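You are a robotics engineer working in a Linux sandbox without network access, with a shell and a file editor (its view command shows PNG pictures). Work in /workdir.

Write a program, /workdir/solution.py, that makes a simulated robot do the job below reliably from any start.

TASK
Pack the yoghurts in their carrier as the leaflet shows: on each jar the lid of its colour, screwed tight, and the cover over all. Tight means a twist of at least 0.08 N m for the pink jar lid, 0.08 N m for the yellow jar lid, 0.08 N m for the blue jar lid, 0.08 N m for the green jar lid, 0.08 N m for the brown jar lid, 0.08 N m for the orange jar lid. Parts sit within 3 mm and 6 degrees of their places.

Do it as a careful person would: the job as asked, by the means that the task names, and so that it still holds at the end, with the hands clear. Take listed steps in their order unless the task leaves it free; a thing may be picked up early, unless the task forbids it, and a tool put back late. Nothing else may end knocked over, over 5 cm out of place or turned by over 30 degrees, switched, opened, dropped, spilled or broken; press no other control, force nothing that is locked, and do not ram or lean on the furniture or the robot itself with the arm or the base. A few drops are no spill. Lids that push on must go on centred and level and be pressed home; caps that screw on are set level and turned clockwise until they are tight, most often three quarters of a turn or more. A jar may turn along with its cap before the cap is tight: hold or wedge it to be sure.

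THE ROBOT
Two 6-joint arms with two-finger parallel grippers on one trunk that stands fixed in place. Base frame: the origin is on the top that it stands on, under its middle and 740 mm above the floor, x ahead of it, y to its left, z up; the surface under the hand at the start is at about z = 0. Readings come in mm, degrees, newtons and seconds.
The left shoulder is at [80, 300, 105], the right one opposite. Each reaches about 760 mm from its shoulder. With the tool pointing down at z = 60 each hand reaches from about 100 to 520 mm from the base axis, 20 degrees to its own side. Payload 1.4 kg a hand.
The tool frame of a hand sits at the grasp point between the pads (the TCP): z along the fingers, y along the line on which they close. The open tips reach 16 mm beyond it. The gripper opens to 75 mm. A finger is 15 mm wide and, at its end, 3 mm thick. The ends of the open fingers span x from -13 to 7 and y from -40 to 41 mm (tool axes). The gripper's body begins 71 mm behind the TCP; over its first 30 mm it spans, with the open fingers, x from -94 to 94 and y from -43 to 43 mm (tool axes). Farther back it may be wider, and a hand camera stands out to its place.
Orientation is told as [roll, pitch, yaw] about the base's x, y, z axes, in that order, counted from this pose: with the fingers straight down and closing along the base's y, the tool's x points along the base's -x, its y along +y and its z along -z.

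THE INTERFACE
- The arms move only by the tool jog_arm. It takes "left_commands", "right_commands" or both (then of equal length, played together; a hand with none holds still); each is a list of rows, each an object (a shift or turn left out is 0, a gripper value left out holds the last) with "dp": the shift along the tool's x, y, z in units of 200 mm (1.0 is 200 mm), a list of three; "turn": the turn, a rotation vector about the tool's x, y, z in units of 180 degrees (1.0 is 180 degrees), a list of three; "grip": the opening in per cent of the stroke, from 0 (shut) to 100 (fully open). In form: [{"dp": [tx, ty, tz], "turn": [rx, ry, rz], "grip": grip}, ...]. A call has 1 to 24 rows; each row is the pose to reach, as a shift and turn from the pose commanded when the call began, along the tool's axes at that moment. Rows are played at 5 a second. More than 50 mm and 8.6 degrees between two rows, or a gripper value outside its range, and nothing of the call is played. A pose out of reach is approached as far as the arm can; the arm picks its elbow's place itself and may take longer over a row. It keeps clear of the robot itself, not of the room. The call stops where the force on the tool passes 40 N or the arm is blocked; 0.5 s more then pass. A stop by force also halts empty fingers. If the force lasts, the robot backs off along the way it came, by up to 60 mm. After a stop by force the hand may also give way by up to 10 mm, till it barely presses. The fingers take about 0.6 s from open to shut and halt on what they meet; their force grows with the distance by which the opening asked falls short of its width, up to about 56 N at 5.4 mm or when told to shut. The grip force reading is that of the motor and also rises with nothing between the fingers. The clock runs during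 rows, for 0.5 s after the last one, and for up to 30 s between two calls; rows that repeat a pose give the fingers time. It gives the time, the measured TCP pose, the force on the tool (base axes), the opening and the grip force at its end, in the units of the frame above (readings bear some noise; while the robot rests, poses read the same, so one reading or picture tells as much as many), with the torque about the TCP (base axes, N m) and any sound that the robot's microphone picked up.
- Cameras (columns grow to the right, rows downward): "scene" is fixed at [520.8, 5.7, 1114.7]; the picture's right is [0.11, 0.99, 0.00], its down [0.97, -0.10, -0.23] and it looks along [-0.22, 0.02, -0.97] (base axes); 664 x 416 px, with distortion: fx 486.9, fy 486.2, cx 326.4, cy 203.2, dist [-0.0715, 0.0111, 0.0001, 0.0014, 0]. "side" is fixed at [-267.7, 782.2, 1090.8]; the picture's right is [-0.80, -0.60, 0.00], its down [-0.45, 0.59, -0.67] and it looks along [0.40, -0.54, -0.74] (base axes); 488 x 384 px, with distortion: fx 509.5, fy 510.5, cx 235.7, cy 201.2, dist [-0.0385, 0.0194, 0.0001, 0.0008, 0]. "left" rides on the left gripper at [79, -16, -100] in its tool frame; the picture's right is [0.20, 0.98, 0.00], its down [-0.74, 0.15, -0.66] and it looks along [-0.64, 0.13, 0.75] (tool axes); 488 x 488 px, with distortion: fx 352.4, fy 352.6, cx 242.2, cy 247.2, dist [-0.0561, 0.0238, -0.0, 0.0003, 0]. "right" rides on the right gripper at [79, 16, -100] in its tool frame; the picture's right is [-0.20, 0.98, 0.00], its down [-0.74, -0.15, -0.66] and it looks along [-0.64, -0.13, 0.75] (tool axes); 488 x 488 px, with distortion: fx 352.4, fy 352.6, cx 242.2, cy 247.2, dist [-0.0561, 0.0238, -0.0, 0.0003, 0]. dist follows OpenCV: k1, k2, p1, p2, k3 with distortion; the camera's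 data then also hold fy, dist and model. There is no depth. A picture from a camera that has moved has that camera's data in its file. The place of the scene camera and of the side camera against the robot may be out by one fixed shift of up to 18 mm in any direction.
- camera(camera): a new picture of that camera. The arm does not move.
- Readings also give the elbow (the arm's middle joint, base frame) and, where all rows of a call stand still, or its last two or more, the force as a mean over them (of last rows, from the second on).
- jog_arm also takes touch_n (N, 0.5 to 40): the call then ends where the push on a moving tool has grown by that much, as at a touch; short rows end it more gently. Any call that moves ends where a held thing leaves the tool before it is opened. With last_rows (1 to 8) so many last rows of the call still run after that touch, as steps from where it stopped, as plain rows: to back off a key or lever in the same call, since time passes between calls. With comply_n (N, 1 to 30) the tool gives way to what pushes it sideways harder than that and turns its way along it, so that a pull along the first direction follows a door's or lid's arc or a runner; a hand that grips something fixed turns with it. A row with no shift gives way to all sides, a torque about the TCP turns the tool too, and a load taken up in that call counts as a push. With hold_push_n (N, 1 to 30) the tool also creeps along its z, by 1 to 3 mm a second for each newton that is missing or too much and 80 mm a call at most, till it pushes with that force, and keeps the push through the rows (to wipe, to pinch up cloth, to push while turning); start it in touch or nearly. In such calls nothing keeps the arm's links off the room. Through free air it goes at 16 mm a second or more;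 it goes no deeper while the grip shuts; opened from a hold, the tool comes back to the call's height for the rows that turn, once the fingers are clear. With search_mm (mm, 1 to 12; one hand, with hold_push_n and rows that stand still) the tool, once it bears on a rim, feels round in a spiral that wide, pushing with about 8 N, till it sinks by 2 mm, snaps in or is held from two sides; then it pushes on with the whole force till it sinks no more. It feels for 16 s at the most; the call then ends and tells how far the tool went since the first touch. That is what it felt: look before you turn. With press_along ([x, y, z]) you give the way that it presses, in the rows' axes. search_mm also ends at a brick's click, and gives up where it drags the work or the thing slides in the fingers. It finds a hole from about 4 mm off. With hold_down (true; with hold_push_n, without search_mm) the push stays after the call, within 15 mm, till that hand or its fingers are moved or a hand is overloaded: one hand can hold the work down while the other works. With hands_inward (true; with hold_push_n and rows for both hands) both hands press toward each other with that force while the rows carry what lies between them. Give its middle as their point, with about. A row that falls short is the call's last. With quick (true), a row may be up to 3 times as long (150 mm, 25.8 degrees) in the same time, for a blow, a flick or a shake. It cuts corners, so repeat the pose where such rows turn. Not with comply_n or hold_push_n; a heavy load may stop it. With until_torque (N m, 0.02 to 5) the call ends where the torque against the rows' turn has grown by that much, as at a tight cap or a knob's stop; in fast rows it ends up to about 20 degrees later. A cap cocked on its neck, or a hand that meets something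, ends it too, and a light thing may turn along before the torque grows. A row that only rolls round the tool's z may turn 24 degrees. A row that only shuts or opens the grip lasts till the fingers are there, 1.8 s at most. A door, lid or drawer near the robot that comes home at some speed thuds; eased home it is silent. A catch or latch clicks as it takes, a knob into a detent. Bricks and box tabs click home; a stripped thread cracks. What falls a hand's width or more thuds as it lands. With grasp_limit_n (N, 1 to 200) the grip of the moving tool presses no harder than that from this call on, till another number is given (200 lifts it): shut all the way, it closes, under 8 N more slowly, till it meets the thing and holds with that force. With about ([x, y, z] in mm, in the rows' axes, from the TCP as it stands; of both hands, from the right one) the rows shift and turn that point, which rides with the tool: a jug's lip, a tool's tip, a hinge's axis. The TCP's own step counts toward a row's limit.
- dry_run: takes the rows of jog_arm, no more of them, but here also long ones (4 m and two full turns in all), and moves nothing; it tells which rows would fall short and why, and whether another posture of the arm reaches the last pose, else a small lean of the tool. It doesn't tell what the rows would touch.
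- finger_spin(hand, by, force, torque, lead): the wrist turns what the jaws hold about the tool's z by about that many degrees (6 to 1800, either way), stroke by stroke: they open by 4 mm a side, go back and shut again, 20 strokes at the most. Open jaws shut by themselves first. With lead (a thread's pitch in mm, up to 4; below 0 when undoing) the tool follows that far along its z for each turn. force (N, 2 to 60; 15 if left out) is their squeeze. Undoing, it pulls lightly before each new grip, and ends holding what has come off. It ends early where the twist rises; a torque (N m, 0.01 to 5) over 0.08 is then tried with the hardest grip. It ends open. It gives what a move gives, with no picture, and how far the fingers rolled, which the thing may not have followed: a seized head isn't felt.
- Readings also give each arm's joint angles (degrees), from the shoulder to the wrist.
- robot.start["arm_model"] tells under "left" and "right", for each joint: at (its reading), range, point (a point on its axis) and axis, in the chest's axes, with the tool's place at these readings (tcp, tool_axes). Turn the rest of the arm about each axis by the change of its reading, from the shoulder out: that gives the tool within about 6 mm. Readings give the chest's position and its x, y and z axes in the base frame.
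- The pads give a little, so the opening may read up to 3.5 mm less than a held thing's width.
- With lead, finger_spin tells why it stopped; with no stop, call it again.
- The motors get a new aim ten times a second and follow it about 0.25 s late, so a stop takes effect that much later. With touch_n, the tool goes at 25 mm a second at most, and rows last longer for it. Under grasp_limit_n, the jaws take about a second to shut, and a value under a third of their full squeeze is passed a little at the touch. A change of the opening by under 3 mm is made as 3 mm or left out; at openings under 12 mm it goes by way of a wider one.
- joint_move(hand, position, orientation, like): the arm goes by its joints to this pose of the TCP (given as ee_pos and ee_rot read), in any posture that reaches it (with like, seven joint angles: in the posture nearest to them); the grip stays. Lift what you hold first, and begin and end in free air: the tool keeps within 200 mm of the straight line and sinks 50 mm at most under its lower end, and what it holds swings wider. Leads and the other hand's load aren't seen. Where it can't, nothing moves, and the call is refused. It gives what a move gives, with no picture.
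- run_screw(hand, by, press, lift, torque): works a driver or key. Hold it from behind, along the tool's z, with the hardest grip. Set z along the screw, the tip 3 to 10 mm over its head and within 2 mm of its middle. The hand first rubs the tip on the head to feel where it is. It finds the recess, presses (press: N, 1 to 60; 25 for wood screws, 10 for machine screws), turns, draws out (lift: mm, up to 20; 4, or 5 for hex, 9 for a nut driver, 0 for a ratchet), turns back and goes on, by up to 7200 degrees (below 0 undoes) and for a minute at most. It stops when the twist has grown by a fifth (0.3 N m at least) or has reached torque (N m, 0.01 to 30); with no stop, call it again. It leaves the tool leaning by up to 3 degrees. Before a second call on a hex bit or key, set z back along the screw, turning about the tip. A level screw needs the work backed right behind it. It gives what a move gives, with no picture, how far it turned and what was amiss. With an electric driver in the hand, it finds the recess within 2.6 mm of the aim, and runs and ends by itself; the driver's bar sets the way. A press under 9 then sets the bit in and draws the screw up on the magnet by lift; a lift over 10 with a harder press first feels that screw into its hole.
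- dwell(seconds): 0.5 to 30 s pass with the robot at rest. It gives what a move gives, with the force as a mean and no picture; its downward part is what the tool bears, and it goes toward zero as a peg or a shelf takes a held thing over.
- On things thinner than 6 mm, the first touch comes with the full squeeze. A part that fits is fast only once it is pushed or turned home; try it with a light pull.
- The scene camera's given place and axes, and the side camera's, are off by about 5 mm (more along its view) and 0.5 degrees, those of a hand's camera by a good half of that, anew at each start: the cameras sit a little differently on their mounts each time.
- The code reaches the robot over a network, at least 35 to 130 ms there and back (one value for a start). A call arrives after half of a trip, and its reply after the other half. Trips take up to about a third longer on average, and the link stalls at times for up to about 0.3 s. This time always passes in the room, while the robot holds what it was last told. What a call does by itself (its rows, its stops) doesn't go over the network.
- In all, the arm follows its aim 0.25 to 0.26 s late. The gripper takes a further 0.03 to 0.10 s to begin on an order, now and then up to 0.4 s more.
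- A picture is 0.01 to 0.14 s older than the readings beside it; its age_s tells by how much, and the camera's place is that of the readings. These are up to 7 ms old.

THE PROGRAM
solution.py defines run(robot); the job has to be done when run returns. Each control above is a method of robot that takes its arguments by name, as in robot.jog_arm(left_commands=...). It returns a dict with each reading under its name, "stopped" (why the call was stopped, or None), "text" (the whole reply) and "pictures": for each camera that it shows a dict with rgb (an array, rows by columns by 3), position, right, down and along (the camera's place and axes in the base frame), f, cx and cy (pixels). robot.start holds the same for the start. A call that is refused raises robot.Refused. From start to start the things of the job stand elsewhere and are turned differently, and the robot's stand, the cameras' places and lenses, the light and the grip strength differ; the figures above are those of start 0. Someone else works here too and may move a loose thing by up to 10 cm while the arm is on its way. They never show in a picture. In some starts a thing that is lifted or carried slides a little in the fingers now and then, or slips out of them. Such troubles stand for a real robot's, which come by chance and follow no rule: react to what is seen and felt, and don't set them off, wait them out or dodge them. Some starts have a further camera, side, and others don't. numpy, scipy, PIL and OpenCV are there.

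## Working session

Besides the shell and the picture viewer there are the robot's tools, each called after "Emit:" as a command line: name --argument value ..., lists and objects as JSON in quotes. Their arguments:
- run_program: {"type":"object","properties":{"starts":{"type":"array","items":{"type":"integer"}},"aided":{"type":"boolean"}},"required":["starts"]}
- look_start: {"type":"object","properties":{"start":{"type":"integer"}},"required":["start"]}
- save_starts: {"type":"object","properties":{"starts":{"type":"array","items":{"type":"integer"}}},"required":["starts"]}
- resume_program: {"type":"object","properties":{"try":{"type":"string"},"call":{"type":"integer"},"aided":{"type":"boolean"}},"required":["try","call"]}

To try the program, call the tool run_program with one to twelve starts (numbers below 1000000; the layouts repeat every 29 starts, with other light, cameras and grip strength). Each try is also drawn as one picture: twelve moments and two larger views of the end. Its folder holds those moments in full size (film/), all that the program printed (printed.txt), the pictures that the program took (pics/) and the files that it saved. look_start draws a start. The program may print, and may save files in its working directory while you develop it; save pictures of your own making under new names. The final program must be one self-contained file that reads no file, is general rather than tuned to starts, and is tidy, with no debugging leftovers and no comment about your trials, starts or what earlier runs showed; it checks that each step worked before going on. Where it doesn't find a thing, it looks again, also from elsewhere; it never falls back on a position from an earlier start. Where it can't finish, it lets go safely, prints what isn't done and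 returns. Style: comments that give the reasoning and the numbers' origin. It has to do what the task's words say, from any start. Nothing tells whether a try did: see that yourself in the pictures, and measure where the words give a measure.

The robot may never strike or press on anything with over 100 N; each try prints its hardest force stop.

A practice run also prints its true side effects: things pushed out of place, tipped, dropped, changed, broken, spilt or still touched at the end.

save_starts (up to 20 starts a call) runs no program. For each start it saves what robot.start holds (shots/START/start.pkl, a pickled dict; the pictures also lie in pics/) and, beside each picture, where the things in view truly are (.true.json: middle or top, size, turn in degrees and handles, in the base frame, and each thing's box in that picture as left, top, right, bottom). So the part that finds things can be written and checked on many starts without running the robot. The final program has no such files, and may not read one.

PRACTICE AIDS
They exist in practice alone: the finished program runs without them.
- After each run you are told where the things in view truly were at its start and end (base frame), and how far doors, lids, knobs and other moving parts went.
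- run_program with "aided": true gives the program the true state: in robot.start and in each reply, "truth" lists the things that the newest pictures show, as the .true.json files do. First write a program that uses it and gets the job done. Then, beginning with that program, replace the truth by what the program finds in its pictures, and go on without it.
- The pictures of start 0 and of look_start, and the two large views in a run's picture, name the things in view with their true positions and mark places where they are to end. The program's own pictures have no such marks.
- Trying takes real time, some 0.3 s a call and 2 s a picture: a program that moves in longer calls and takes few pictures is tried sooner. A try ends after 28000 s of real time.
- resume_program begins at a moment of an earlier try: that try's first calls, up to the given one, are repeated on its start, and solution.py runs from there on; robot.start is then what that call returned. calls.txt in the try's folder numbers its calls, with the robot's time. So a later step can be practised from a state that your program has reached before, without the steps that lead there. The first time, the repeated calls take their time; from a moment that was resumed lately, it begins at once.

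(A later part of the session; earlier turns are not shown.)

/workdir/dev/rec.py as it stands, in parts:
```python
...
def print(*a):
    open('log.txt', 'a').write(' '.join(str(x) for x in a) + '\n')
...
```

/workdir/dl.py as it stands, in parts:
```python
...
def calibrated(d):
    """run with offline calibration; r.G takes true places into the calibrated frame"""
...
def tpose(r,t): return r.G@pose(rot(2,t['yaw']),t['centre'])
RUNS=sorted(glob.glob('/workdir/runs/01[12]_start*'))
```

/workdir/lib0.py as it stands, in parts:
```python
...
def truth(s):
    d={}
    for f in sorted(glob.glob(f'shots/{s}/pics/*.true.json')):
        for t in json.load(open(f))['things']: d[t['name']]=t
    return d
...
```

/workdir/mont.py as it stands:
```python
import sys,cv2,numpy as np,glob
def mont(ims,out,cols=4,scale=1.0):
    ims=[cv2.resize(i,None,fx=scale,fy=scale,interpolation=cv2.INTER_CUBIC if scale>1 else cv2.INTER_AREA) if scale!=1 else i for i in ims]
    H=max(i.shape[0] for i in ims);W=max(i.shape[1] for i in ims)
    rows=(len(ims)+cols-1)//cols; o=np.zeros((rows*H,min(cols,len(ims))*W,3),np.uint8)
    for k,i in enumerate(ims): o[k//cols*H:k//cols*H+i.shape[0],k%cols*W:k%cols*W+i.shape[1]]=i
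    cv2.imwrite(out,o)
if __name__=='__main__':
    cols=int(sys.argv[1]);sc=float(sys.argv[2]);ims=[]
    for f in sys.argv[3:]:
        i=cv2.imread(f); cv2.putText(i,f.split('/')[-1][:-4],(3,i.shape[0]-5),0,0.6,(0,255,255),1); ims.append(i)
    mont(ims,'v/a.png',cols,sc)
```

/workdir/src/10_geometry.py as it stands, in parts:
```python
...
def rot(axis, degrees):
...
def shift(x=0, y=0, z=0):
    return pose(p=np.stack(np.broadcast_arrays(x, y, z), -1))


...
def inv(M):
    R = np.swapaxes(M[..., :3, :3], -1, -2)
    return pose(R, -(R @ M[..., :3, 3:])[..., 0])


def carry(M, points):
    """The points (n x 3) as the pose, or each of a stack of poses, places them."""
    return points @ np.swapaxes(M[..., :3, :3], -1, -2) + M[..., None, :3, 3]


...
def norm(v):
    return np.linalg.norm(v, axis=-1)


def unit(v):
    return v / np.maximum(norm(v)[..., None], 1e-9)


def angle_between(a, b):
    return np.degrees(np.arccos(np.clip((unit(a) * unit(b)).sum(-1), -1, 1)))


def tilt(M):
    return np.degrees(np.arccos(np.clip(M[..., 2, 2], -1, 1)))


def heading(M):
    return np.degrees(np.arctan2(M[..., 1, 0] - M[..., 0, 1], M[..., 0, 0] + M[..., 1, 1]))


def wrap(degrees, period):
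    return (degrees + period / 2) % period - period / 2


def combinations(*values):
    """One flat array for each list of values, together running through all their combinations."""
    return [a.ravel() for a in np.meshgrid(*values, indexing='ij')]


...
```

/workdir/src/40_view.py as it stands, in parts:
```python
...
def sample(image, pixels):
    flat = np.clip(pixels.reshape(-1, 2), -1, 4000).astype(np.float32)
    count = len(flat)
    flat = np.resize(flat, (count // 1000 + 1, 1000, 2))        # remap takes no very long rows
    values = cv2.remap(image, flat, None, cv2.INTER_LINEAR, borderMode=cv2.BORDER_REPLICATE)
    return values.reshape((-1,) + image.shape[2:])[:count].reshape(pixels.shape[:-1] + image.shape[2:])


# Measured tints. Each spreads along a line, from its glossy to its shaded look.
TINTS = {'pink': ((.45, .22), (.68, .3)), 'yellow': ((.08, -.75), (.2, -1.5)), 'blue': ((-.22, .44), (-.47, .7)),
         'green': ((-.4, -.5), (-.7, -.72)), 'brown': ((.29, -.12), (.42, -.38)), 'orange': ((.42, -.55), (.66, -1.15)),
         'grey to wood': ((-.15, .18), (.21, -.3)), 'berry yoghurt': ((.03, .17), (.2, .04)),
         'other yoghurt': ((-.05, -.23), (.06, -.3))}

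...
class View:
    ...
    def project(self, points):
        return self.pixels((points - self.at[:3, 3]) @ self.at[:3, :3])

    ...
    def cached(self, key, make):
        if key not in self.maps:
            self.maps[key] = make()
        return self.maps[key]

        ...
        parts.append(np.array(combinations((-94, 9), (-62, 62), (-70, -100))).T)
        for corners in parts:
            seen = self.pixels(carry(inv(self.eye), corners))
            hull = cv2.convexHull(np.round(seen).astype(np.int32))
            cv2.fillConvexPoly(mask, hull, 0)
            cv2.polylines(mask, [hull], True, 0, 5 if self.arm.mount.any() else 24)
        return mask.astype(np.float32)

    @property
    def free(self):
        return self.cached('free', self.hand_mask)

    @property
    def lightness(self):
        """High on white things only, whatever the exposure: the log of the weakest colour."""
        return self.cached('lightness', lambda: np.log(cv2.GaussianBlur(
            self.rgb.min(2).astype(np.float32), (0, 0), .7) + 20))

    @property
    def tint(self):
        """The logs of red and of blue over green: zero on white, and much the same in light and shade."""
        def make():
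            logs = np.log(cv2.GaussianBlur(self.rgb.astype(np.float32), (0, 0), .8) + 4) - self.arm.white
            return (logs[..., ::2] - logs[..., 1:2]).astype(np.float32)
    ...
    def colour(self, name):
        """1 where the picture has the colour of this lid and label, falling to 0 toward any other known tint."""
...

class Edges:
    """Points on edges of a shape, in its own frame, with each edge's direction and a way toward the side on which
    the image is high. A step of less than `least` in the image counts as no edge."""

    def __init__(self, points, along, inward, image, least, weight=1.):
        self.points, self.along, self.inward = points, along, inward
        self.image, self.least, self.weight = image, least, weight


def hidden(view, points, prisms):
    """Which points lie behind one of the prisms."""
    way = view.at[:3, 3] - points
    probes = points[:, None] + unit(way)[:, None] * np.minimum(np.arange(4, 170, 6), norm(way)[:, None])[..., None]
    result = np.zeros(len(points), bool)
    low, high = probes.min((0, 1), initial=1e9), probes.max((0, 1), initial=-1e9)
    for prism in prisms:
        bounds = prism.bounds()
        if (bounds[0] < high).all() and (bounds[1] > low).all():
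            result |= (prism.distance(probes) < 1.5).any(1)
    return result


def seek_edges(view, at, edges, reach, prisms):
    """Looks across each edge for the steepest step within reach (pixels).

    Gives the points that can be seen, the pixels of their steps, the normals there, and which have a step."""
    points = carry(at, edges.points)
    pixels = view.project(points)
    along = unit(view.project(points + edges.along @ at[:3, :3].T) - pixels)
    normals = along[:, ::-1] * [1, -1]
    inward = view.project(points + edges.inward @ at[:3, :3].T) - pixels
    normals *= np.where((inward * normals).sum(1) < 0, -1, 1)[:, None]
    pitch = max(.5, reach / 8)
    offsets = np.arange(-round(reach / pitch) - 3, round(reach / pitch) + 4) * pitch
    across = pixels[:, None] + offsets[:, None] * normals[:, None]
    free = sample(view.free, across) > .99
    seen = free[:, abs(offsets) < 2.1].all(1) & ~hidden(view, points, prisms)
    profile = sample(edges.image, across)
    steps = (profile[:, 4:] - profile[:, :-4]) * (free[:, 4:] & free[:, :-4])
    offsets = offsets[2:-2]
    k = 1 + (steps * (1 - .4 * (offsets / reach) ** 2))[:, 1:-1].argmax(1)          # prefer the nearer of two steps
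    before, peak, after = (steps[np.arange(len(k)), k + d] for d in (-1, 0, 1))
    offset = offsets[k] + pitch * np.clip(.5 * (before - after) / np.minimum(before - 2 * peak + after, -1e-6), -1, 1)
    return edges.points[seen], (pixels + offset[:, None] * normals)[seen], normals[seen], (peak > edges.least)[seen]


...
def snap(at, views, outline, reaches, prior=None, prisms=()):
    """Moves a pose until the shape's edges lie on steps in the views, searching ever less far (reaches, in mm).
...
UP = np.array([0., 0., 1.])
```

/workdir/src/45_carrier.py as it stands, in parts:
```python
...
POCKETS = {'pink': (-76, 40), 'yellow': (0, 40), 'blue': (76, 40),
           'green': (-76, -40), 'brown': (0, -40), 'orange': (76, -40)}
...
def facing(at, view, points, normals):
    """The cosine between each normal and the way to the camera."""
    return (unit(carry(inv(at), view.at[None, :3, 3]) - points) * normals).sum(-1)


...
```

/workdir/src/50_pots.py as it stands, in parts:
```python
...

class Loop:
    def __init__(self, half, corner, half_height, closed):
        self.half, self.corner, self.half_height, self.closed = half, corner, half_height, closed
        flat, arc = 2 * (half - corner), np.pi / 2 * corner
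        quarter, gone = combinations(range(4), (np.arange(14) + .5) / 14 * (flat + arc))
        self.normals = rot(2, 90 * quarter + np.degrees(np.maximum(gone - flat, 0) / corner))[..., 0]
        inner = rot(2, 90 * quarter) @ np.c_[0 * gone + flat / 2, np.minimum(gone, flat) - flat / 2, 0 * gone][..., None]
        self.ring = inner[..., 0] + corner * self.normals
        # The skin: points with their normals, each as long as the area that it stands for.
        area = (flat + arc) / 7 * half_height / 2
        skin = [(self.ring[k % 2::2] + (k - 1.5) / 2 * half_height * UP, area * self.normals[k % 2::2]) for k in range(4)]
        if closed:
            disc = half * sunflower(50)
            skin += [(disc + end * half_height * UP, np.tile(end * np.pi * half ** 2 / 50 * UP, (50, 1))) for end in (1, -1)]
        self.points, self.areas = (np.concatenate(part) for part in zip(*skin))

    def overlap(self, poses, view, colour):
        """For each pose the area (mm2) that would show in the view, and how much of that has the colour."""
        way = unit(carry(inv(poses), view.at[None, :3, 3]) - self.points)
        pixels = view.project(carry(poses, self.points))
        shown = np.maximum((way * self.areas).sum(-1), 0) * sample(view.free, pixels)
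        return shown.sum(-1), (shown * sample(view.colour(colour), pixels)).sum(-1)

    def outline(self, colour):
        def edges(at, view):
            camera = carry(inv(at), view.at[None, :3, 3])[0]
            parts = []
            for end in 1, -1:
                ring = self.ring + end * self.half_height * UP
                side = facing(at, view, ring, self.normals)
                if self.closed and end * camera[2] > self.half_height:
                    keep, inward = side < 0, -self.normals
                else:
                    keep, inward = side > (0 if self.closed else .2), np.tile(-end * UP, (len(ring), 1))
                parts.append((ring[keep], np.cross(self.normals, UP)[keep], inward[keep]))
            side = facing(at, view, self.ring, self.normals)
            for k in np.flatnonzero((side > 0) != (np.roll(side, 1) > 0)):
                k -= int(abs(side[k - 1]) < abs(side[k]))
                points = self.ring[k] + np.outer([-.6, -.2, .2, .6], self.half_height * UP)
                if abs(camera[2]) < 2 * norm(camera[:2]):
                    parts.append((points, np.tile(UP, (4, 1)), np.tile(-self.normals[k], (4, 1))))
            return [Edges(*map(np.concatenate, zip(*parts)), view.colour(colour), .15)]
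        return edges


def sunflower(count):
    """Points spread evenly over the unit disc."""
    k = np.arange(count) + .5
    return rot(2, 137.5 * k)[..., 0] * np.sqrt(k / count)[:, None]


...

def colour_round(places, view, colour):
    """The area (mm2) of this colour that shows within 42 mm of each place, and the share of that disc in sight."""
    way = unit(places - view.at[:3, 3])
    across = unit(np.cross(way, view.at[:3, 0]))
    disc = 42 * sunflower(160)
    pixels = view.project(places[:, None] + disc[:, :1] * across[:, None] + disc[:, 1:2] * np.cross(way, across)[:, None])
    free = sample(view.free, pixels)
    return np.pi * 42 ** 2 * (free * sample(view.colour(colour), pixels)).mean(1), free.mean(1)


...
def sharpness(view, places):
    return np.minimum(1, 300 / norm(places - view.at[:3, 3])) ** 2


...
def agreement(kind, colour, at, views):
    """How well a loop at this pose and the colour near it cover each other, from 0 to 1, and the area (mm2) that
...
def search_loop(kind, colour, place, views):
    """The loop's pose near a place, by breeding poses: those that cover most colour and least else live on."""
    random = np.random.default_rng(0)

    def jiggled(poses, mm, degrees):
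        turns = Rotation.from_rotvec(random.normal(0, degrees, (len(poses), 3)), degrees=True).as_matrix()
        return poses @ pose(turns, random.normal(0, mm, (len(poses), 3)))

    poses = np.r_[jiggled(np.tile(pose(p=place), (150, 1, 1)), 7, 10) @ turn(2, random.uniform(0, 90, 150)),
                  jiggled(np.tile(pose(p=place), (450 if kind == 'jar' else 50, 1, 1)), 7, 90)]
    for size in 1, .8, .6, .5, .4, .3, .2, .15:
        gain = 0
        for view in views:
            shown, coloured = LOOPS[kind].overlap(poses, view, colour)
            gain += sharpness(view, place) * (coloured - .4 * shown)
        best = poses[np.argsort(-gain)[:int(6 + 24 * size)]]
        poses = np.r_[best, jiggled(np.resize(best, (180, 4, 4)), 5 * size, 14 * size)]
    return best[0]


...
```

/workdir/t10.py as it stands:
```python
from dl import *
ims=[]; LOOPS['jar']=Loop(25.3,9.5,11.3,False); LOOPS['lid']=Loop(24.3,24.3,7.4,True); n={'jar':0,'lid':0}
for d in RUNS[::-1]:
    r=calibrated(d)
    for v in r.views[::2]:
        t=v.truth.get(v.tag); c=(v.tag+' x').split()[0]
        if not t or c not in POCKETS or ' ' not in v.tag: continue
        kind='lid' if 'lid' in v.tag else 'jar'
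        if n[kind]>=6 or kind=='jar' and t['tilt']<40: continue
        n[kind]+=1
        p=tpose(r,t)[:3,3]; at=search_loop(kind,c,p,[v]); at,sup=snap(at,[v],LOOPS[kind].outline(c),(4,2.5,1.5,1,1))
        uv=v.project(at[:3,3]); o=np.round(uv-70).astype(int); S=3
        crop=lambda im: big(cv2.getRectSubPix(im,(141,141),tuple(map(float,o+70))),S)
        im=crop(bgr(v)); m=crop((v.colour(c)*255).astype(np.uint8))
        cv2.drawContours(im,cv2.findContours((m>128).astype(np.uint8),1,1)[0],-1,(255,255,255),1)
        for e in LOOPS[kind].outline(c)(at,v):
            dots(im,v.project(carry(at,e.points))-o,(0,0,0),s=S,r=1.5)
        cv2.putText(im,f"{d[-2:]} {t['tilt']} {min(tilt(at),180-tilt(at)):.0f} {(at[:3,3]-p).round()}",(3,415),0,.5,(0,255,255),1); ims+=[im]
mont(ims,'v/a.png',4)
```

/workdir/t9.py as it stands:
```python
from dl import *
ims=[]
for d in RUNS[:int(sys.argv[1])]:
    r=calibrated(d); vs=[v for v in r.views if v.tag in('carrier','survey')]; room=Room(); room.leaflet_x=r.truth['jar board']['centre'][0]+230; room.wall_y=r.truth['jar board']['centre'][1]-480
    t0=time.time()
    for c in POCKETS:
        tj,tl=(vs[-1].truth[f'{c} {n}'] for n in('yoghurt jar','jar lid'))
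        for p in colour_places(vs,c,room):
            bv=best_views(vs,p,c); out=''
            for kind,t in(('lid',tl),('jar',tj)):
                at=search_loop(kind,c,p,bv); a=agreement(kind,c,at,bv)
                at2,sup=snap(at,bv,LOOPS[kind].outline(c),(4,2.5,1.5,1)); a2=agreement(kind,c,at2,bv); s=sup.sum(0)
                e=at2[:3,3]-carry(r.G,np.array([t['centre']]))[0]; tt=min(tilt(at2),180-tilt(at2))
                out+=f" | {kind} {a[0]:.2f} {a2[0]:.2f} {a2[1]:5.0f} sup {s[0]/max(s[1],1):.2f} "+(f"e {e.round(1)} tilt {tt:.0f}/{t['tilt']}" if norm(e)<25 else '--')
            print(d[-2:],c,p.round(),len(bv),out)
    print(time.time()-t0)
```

View /workdir/v/a.png

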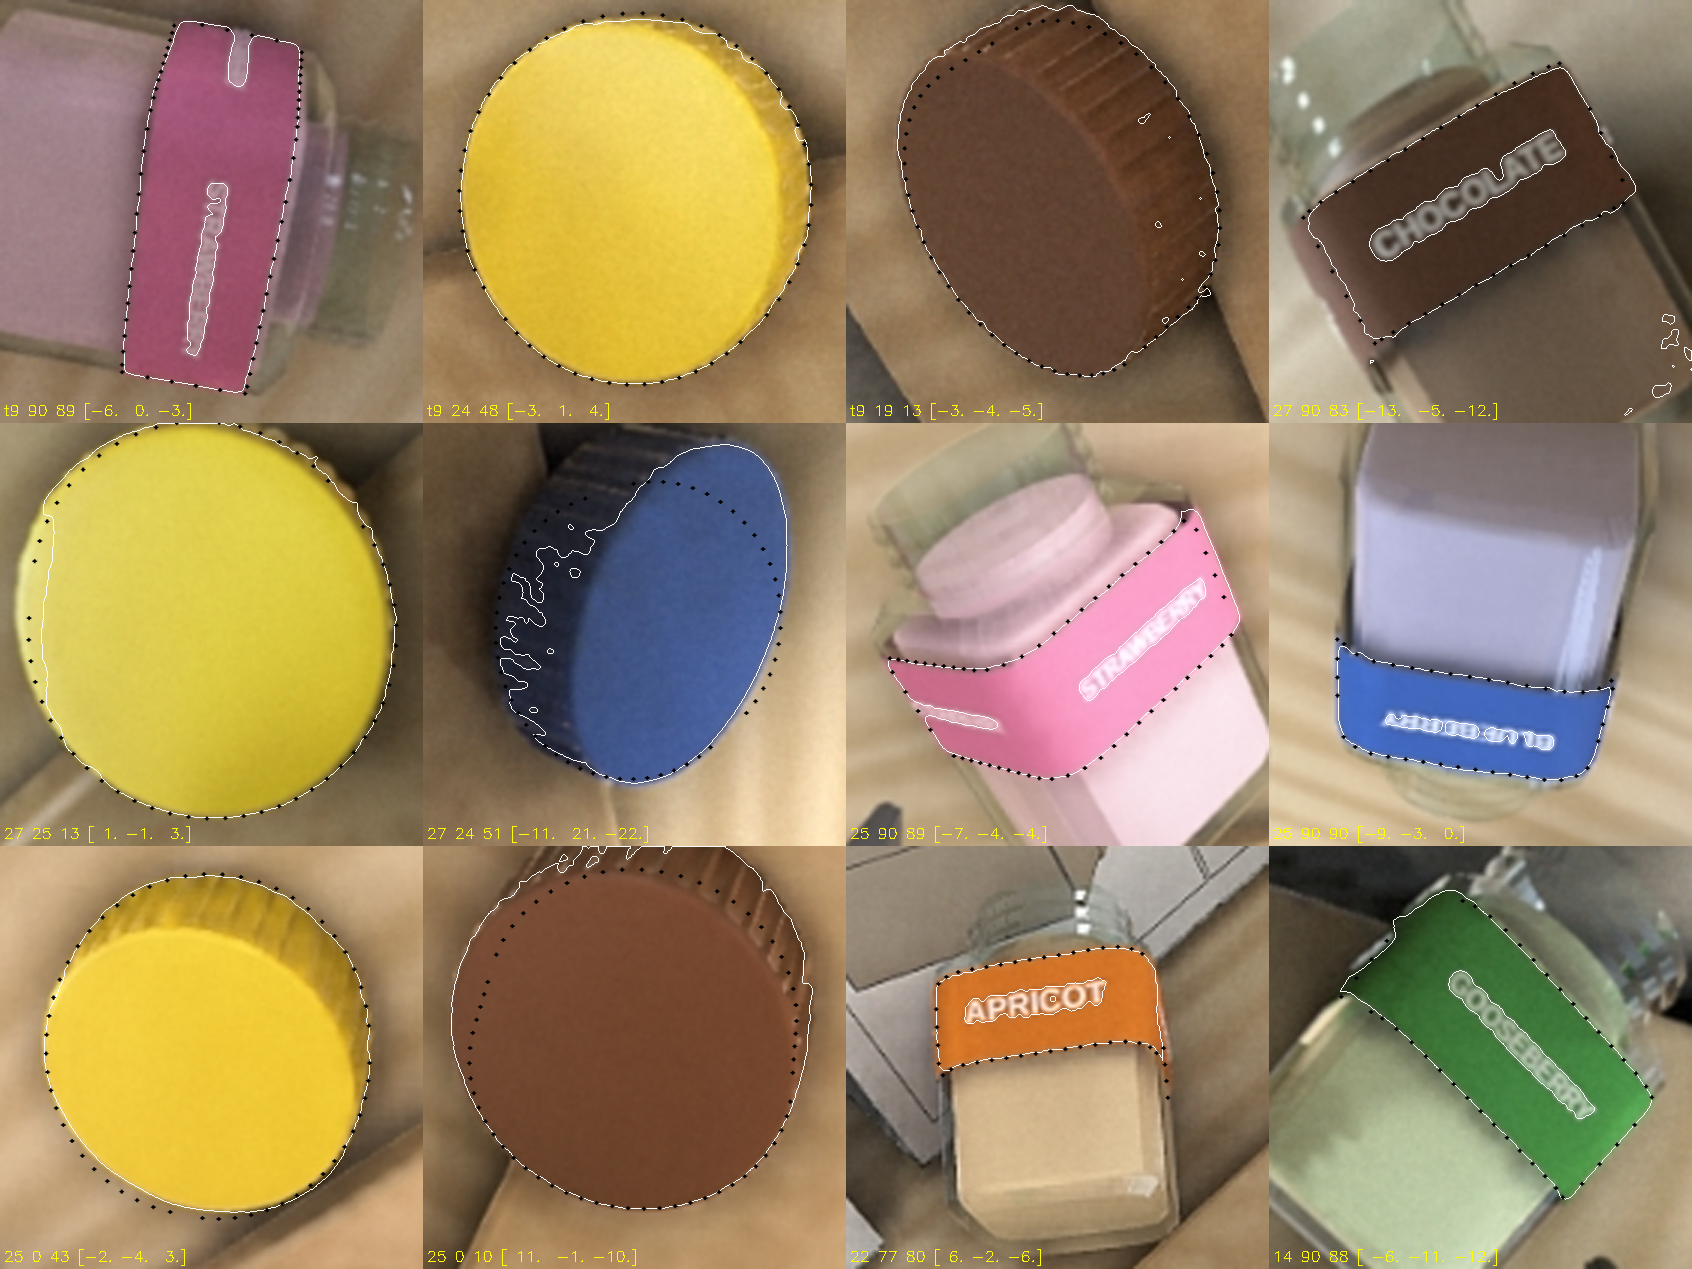

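```bash
cd /workdir && cat > ed.py <<'EOF'
def sub(f,pairs):
    s=open(f).read()
    for a,b in pairs:
        assert a in s,(f,a)
        s=s.replace(a,b)
    open(f,'w').write(s)
def between(f,a,b,new):
    s=open(f).read(); i=s.index(a); j=s.index(b,i) if b else len(s); open(f,'w').write(s[:i]+new+s[j:])
EOF
python3 - <<'EOF'
from ed import *
between('src/40_view.py','class Edges:','def hidden','''class Edges:
    """Points on edges of a shape, in its own frame, with each edge's direction and a way toward the side on which
    the image is high. A step of less than `least` in the image counts as no edge.

    With `sharp`, any change of colour in the picture counts as a step as long as the image is high beside it."""

    def __init__(self, points, along, inward, image, least, weight=1., sharp=False):
        self.points, self.along, self.inward = points, along, inward
        self.image, self.least, self.weight, self.sharp = image, least, weight, sharp


''')
sub('src/40_view.py',[('''    steps = (profile[:, 4:] - profile[:, :-4]) * (free[:, 4:] & free[:, :-4])
''','''    steps = profile[:, 4:] - profile[:, :-4]
    if edges.sharp:
        rgb = sample(view.smooth, across)
        inner = sample(edges.image, across[:, 4:] + normals[:, None])
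        steps = inner * norm(rgb[:, 4:] - rgb[:, :-4]) / (rgb.mean((1, 2)) + 20)[:, None]
    steps *= free[:, 4:] & free[:, :-4]
'''),
('''    @property
    def lightness(self):''','''    @property
    def smooth(self):
        return self.cached('smooth', lambda: cv2.GaussianBlur(self.rgb.astype(np.float32), (0, 0), .7))

    @property
    def lightness(self):'''),
('''lambda: np.log(cv2.GaussianBlur(
            self.rgb.min(2).astype(np.float32), (0, 0), .7) + 20))''','''lambda: np.log(self.smooth.min(2) + 20))'''),
('''np.log(cv2.GaussianBlur(self.rgb.astype(np.float32), (0, 0), .8) + 4)''','np.log(self.smooth + 4)'),
("""'other yoghurt': ((-.05, -.23), (.06, -.3))}""","""'green and yellow yoghurt': ((-.05, -.23), (.06, -.3)), 'chocolate yoghurt': ((.15, -.1), (.24, -.22))}"""),
("'yellow': ((.08, -.75), (.2, -1.5)), 'blue': ((-.22, .44), (-.47, .7))","'yellow': ((.06, -.6), (.2, -1.5)), 'blue': ((-.16, .42), (-.47, .7))"),
("'brown': ((.29, -.12), (.42, -.38))","'brown': ((.3, -.13), (.44, -.38))")])
between('src/50_pots.py','class Loop:','def sunflower','''class Loop:
    def __init__(self, half, corner, half_height, closed):
        self.half_height = half_height
        flat, arc = 2 * (half - corner), np.pi / 2 * corner
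        quarter, gone = combinations(range(4), (np.arange(14) + .5) / 14 * (flat + arc))
        self.normals = rot(2, 90 * quarter + np.degrees(np.maximum(gone - flat, 0) / corner))[..., 0]
        sides = rot(2, 90 * quarter)
        self.ring = flat / 2 * sides[..., 0] + (np.minimum(gone, flat) - flat / 2)[:, None] * sides[..., 1]
        self.ring += corner * self.normals
        # The skin: points, and their normals made as long as the area that each stands for. The rows miss the text.
        area = (flat + arc) / 7 * half_height / 2
        skin = [(self.ring[k % 2::2] + z * half_height * UP, area * self.normals[k % 2::2])
                for k, z in enumerate((-.8, -.4, .4, .8))]
        for end in (UP, -UP) if closed else ():
            skin.append((half * sunflower(50) + half_height * end, np.tile(np.pi * half ** 2 / 50 * end, (50, 1))))
        self.points, self.areas = (np.concatenate(part) for part in zip(*skin))

    def overlap(self, poses, view, colour):
        """For each pose the area (mm2) that would show in the view, and how much of that has the colour."""
        way = unit(carry(inv(poses), view.at[None, :3, 3]) - self.points)
        pixels = view.project(carry(poses, self.points))
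        shown = np.maximum((way * self.areas).sum(-1), 0) * sample(view.free, pixels)
        return shown.sum(-1), (shown * sample(view.colour(colour), pixels)).sum(-1)

    def rim(self, end, at, view, least):
        """The part of the upper (end 1) or lower rim where the side faces the camera."""
        ring = self.ring + end * self.half_height * UP
        keep = facing(at, view, ring, self.normals) > least
        return ring[keep], np.cross(self.normals[keep], UP), np.tile(-end * UP, (keep.sum(), 1))

    def flanks(self, at, view):
        """The two lines at which the side turns away from the camera."""
        side = facing(at, view, self.ring, self.normals)
        k = np.flatnonzero((side > 0) != (np.roll(side, 1) > 0))
        k = np.repeat(k - (abs(side[k - 1]) < abs(side[k])), 4)
        heights = np.resize([-.75, -.45, .45, .75], len(k)) * self.half_height
        return self.ring[k] + np.outer(heights, UP), np.tile(UP, (len(k), 1)), -self.normals[k]


''')
between('src/50_pots.py','LOOPS = ','def colour_round','''LID, BAND = Loop(24., 24., 7.7, True), Loop(25.3, 9.5, 11.3, False)     # as fitted to pictures
LOOPS = {'lid': LID, 'jar': BAND}


def loop_outline(kind, colour):
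    def band(at, view):
        return [Edges(*part, view.colour(colour), .06, sharp=True)
                for part in (BAND.rim(1, at, view, .2), BAND.rim(-1, at, view, .2), BAND.flanks(at, view))]

    def lid(at, view):
        """The ribbed side mirrors what is round it, so it is the flat face that counts most."""
        end = np.sign(facing(at, view, np.zeros(3), UP))[0]
        face = LID.ring + end * LID.half_height * UP, np.cross(LID.normals, UP), -LID.normals
        return [Edges(*part, view.colour(colour), .06, weight, sharp=True)
                for part, weight in ((face, 1), (LID.rim(-end, at, view, .1), .5), (LID.flanks(at, view), .5))]

    return lid if kind == 'lid' else band


''')
sub('src/50_pots.py',[("gain += sharpness(view, place) * (coloured - .4 * shown)","""nearer = norm(place - view.at[:3, 3]) / norm(poses[:, :3, 3] - view.at[:3, 3])
            gain += sharpness(view, place) * nearer ** 2 * (coloured - .5 * shown)""")])
EOF
sed -i 's/LOOPS\[kind\].outline(c)/loop_outline(kind,c)/g; s/LOOPS\[.jar.\]=Loop(25.3,9.5,11.3,False); LOOPS\[.lid.\]=Loop(24.3,24.3,7.4,True);//' t10.py t9.py
cat > t11.py <<'EOF'
from dl import *
from collections import defaultdict
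kind=sys.argv[1]; items=[]
for d in RUNS:
    r=calibrated(d)
    for v in r.views:
        if not v.tag: continue
        for c in POCKETS:
            t=v.truth.get(f'{c} yoghurt jar' if kind=='jar' else f'{c} jar lid')
            if not t or t['tilt']: continue
            at=tpose(r,t); way=v.at[:3,3]-at[:3,3]
            if norm(way)>350 or angle_between(way,UP)<(30 if kind=='jar' else 0): continue
            if kind=='jar': at=at@shift(0,0,5)
            a,sh=colour_round(at[None,:3,3],v,c)
            if sh[0]>.98 and agreement(kind,c,at,[v])[0]>.65: items.append((v,c,at))
print(len(items))
def run(dims):
    global LID,BAND
    import dl
    L=Loop(dims[0],dims[1] if kind=='jar' else dims[0],dims[2],kind=='lid'); E=[];S=defaultdict(list); dl.LID=dl.BAND=L; F=[]
    for v,c,at0 in items:
        w=unit(v.at[:3,3]-at0[:3,3]); out=loop_outline(kind,c)
        def prior(P): 
            D=inv(at0)@P
            return np.c_[(P[:,:3,3]-at0[:3,3])@w/.3, Rotation.from_matrix(D[:,:3,:3]).as_rotvec(degrees=True)/.1]
        at,_=snap(at0,[v],out,(4,2.5,1.5),prior)
        for k,e in enumerate(out(at,v)):
            if not len(e.points): continue
            sc=v.focal[0]/norm(v.at[:3,3]-at[:3,3]); P,st,n,good=seek_edges(v,at,e,2*sc,())
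            miss=((st-v.project(carry(at,P)))*n).sum(1)/sc
            fc=facing(at,v,P,unit(P*[1,1,0]))>0
            S[k,1].append(miss[good&fc]); S[k,0].append(miss[good&~fc]); S['good',k].append(good)
        E.append(at[:3,3]-at0[:3,3])
        fr,_=snap(at,[v],out,(2,1.5,1,1)); F.append([(fr[:3,3]-at0[:3,3])@w,tilt(fr),wrap(heading(fr)-heading(at0),90)])
    print(dims,{k:(np.median(x).round(2),(1.48*np.median(abs(x-np.median(x)))).round(2)) if k[0]!='good' else x.mean().round(2) for k,x in ((k,np.concatenate(x)*1.) for k,x in S.items()) if len(x)>30}.__repr__().replace('np.float64',''),'\n   shift',np.median(E,0),np.std(E,0),'free: depth,tilt,yaw',np.median(F,0),np.std(F,0))
for dims in eval(sys.argv[2]): run(dims)
EOF
python3 t11.py jar "[(25.3,9.5,11.3),(25.3,9.5,11),(25.3,11,11)]"; python3 t11.py lid "[(24,24,7.7),(23.7,24,7.7),(23.5,24,8)]"
```

```text
32
(25.3, 9.5, 11.3) {(0, 1): ((0.49), (0.74)), ('good', 0): (0.95), (1, 1): ((0.17), (0.35)), ('good', 1): (1.0), (2, 1): ((0.11), (0.21)), (2, 0): ((0.54), (0.75)), ('good', 2): (0.66)} 
   shift [-0.21 -0.06  0.24] [1.08 0.86 0.69] free: depth,tilt,yaw [-2.43  2.64 -0.3 ] [3.81 1.58 1.23]
(25.3, 9.5, 11) {(0, 1): ((0.27), (0.56)), ('good', 0): (0.96), (1, 1): ((0.14), (0.33)), ('good', 1): (1.0), (2, 1): ((0.13), (0.24)), (2, 0): ((0.54), (0.87)), ('good', 2): (0.7)} 
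   shift [-0.33 -0.06  0.13] [1.07 0.87 0.7 ] free: depth,tilt,yaw [-2.72  1.85 -0.3 ] [5.24 2.   1.21]
(25.3, 11, 11) {(0, 1): ((0.23), (0.38)), ('good', 0): (0.97), (1, 1): ((0.17), (0.36)), ('good', 1): (1.0), (2, 1): ((-0.04), (0.31)), (2, 0): ((-0.01), (0.64)), ('good', 2): (0.71)} 
   shift [-0.36  0.01  0.08] [1.08 0.82 0.68] free: depth,tilt,yaw [-0.37  2.57  0.07] [5.72 1.46 1.05]
64
(24, 24, 7.7) {(0, 1): ((-0.27), (0.57)), (0, 0): ((-0.17), (0.31)), ('good', 0): (0.99), (1, 1): ((0.19), (0.61)), ('good', 1): (0.96), (2, 1): ((-0.27), (0.56)), (2, 0): ((-0.39), (0.5)), ('good', 2): (1.0)} 
   shift [-0.54 -0.75  0.05] [1.63 1.7  1.07] free: depth,tilt,yaw [3.09 1.41 0.1 ] [3.33 3.33 2.1 ]
(23.7, 24, 7.7) {(0, 1): ((-0.48), (0.61)), (0, 0): ((-0.35), (0.41)), ('good', 0): (0.99), (1, 1): ((0.01), (0.72)), ('good', 1): (0.96), (2, 1): ((-0.47), (0.6)), (2, 0): ((-0.55), (0.71)), ('good', 2): (1.0)} 
   shift [-0.52 -0.56  0.01] [1.58 1.67 1.05] free: depth,tilt,yaw [6.47 1.43 0.02] [3.51 3.59 2.53]
(23.5, 24, 8) {(0, 1): ((-0.6), (0.63)), (0, 0): ((-0.45), (0.5)), ('good', 0): (0.99), (1, 1): ((0.13), (0.82)), ('good', 1): (0.96), (2, 1): ((-0.58), (0.7)), (2, 0): ((-0.61), (0.87)), ('good', 2): (1.0)} 
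   shift [-0.42 -0.46 -0.  ] [1.54 1.64 1.06] free: depth,tilt,yaw [8.22 1.42 0.17] [3.72 3.41 2.68]
```

```bash
cd /workdir && cat > t11.py <<'EOF'
from dl import *
import dl
kind=sys.argv[1]; items=[]
for d in RUNS:
    r=calibrated(d)
    for v in r.views:
        t=v.truth.get(v.tag); c=(v.tag+' x').split()[0]
        if not t or c not in POCKETS or ' ' not in v.tag or kind!=('lid' if 'lid' in v.tag else 'jar'): continue
        p=tpose(r,t)[:3,3]
        if colour_round(p[None],v,c)[1][0]<.9: continue
        at=search_loop(kind,c,p,[v]); at,sup=snap(at,[v],loop_outline(kind,c),(4,2.5,1.5,1,1))
        if sup[0,0]>.75*sup[0,1] and sup[0,1]>40 and agreement(kind,c,at,[v])[0]>.75: items.append((v,c,at,p,t))
print(len(items))
def run(dims):
    L=Loop(dims[0],dims[1] if kind=='jar' else dims[0],dims[2],kind=='lid'); dl.LID=dl.BAND=L; F=[]; M=[]
    for v,c,at0,p,t in items:
        w=unit(v.at[:3,3]-p); out=loop_outline(kind,c)
        at,_=snap(at0,[v],out,(1.5,1.5,1.5))
        for k,e in enumerate(out(at,v)):
            if not len(e.points): continue
            sc=v.focal[0]/norm(v.at[:3,3]-at[:3,3]); P,st,n,good=seek_edges(v,at,e,1.5*sc,())
            M.append((((st-v.project(carry(at,P)))*n).sum(1)/sc)[good])
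        q=at[:3,3]
        if kind=='jar': q=min((q+5*at[:3,2],q-5*at[:3,2]),key=lambda q:norm(np.cross(q-p,w)))
        F.append([(q-p)@w,norm(np.cross(q-p,w)),abs(min(tilt(at),180-tilt(at))-t['tilt'])])
    M=np.concatenate(M); print(dims,'mean abs',np.minimum(abs(M),.6).mean().round(4),'depth,lat,tilt med',np.median(F,0),'p10',np.percentile(F,10,axis=0),'p90',np.percentile(F,90,axis=0))
for dims in eval(sys.argv[2]): run(dims)
EOF
python3 t11.py jar "[(25.3,c,h) for c in (8,9.5,11,12.5) for h in (10.7,11.2,11.7)]"; python3 t11.py lid "[(24.2,24,h) for h in (7,7.4,7.8,8.2)]"
```

```text
28
(25.3, 8, 10.7) mean abs 0.1711 depth,lat,tilt med [-3.87  2.49  0.92] p10 [-8.57  1.47  0.1 ] p90 [1.08 4.19 2.29]
(25.3, 8, 11.2) mean abs 0.2071 depth,lat,tilt med [-9.42  2.62  1.26] p10 [-15.43   1.36   0.32] p90 [-1.21  4.83  3.19]
(25.3, 8, 11.7) mean abs 0.2162 depth,lat,tilt med [-18.19   3.12   1.14] p10 [-22.12   0.99   0.29] p90 [-3.03  5.16  5.55]
(25.3, 9.5, 10.7) mean abs 0.1599 depth,lat,tilt med [-2.38  2.83  0.82] p10 [-6.11  1.46  0.22] p90 [1.59 3.88 1.94]
(25.3, 9.5, 11.2) mean abs 0.2026 depth,lat,tilt med [-8.48  2.82  1.28] p10 [-14.76   1.07   0.22] p90 [0.01 4.63 4.14]
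(25.3, 9.5, 11.7) mean abs 0.2081 depth,lat,tilt med [-17.16   3.35   1.42] p10 [-21.95   1.1    0.29] p90 [-0.89  4.95  6.31]
(25.3, 11, 10.7) mean abs 0.1768 depth,lat,tilt med [-0.8   3.09  1.18] p10 [-4.46  1.46  0.28] p90 [3.87 4.23 2.41]
(25.3, 11, 11.2) mean abs 0.2011 depth,lat,tilt med [-8.38  3.23  1.63] p10 [-14.16   1.13   0.12] p90 [0.68 4.52 5.55]
(25.3, 11, 11.7) mean abs 0.1997 depth,lat,tilt med [-16.22   3.07   1.55] p10 [-22.3    1.27   0.22] p90 [1.46 5.02 6.94]
(25.3, 12.5, 10.7) mean abs 0.2109 depth,lat,tilt med [0.9  3.01 1.59] p10 [-5.17  1.25  0.36] p90 [6.58 4.27 3.8 ]
(25.3, 12.5, 11.2) mean abs 0.2059 depth,lat,tilt med [-7.43  3.43  1.68] p10 [-14.43   1.11   0.21] p90 [3.55 4.55 5.76]
(25.3, 12.5, 11.7) mean abs 0.2056 depth,lat,tilt med [-15.54   2.98   1.28] p10 [-23.79   1.18   0.18] p90 [4.38 4.87 7.2 ]
23
(24.2, 24, 7) mean abs 0.2603 depth,lat,tilt med [2.46 2.72 1.69] p10 [-2.75  1.26  0.36] p90 [ 4.54  5.18 23.17]
(24.2, 24, 7.4) mean abs 0.2502 depth,lat,tilt med [2.19 2.73 1.58] p10 [-2.35  1.32  0.26] p90 [ 4.37  4.99 22.91]
(24.2, 24, 7.8) mean abs 0.2397 depth,lat,tilt med [1.11 2.8  1.38] p10 [-3.3   1.38  0.26] p90 [ 3.99  5.04 22.85]
(24.2, 24, 8.2) mean abs 0.2458 depth,lat,tilt med [0.44 2.81 1.22] p10 [-5.05  1.42  0.17] p90 [ 3.61  5.09 22.85]
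```

```bash
cd /workdir && python3 t11.py jar "[(25.3,c,h) for c in (8.5,9.5) for h in (10,10.2,10.45)]"; python3 t11.py lid "[(r,24,7.9) for r in (24,24.3)]"; cat > t12.py <<'EOF'
from dl import *
# lateral error of close-ups against place, all things
rows=[]
for d in RUNS:
    r=calibrated(d); vs=[v for v in r.views if v.tag]
    for c in POCKETS:
        t=r.truth[f'{c} jar lid']
        if t['tilt']: continue
        at0=tpose(r,t)
        for v in vs:
            if v.truth.get(t['name'],{}).get('centre')!=t['centre'] or norm(v.at[:3,3]-at0[:3,3])>380: continue
            if colour_round(at0[None,:3,3],v,c)[1][0]<.98 or agreement('lid',c,at0,[v])[0]<.7: continue
            def prior(P): return np.c_[(P[:,2,3]-at0[2,3])/.1,P[:,:2,2]*570]
            at,s=snap(at0,[v],loop_outline('lid',c),(5,3,1.5,1),prior)
            if s[0,0]>.7*s[0,1]: rows.append((int(d.split('start')[1]),v.arm.side,*at0[:2,3],*(at[:2,3]-at0[:2,3]),v.q_read[0]))
R=np.array(rows)
for s in np.unique(R[:,0]):
    for side in(1,-1):
        x=R[(R[:,0]==s)&(R[:,1]==side)]
        for p in np.unique(x[:,2:4],axis=0):
            y=x[(x[:,2:4]==p).all(1)]
            if len(y)>2: print(int(s),side,p.round(),len(y),y[:,4:6].mean(0).round(1),y[:,4:6].std(0).round(1))
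EOF
python3 t12.py
```

```text
28
(25.3, 8.5, 10) mean abs 0.2301 depth,lat,tilt med [1.74 2.72 1.77] p10 [-6.74  1.22  0.34] p90 [9.79 4.14 5.48]
(25.3, 8.5, 10.2) mean abs 0.2162 depth,lat,tilt med [0.5  2.62 1.54] p10 [-6.75  1.32  0.3 ] p90 [6.33 3.83 5.24]
(25.3, 8.5, 10.45) mean abs 0.1876 depth,lat,tilt med [-1.36  2.63  1.17] p10 [-6.97  1.43  0.1 ] p90 [3.93 4.13 2.86]
(25.3, 9.5, 10) mean abs 0.2211 depth,lat,tilt med [3.16 2.65 1.83] p10 [-4.34  1.27  0.11] p90 [9.89 3.94 5.06]
(25.3, 9.5, 10.2) mean abs 0.1973 depth,lat,tilt med [2.04 2.53 1.27] p10 [-4.3   1.39  0.16] p90 [6.88 3.8  3.98]
(25.3, 9.5, 10.45) mean abs 0.1581 depth,lat,tilt med [-0.47  2.67  0.81] p10 [-5.87  1.3   0.33] p90 [4.05 3.82 2.2 ]
23
(24, 24, 7.9) mean abs 0.2434 depth,lat,tilt med [2.58 2.88 1.63] p10 [-3.38  1.36  0.28] p90 [ 4.91  5.01 22.89]
(24.3, 24, 7.9) mean abs 0.241 depth,lat,tilt med [-0.04  2.95  1.38] p10 [-5.17  1.4   0.3 ] p90 [ 3.26  5.06 23.43]
9 -1 [ 448. -228.] 3 [-5.4 -2.2] [2.3 3.1]
11 -1 [ 292. -146.] 3 [ 0.1 -2.6] [1.2 0.9]
13 -1 [ 247. -183.] 3 [-0.4 -1.2] [0.9 1.6]
13 -1 [ 387. -157.] 4 [-0.5 -0.5] [1.2 2.1]
13 -1 [ 398. -323.] 5 [-1.8 -2.7] [0.9 2.9]
13 -1 [516. -69.] 3 [-1.6  0.4] [1.1 0.5]
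14 -1 [ 358. -332.] 3 [ 2.2 -3.1] [0.4 1.2]
19 -1 [ 473. -104.] 5 [0.5 0.7] [1.3 0.5]
22 1 [219.  35.] 4 [-2.1 -0.6] [1.3 1.5]
25 -1 [ 356. -357.] 3 [ 0.3 -2.6] [1.2 0.5]
27 -1 [ 285. -166.] 3 [-1.3 -0.5] [1.3 1.3]
```

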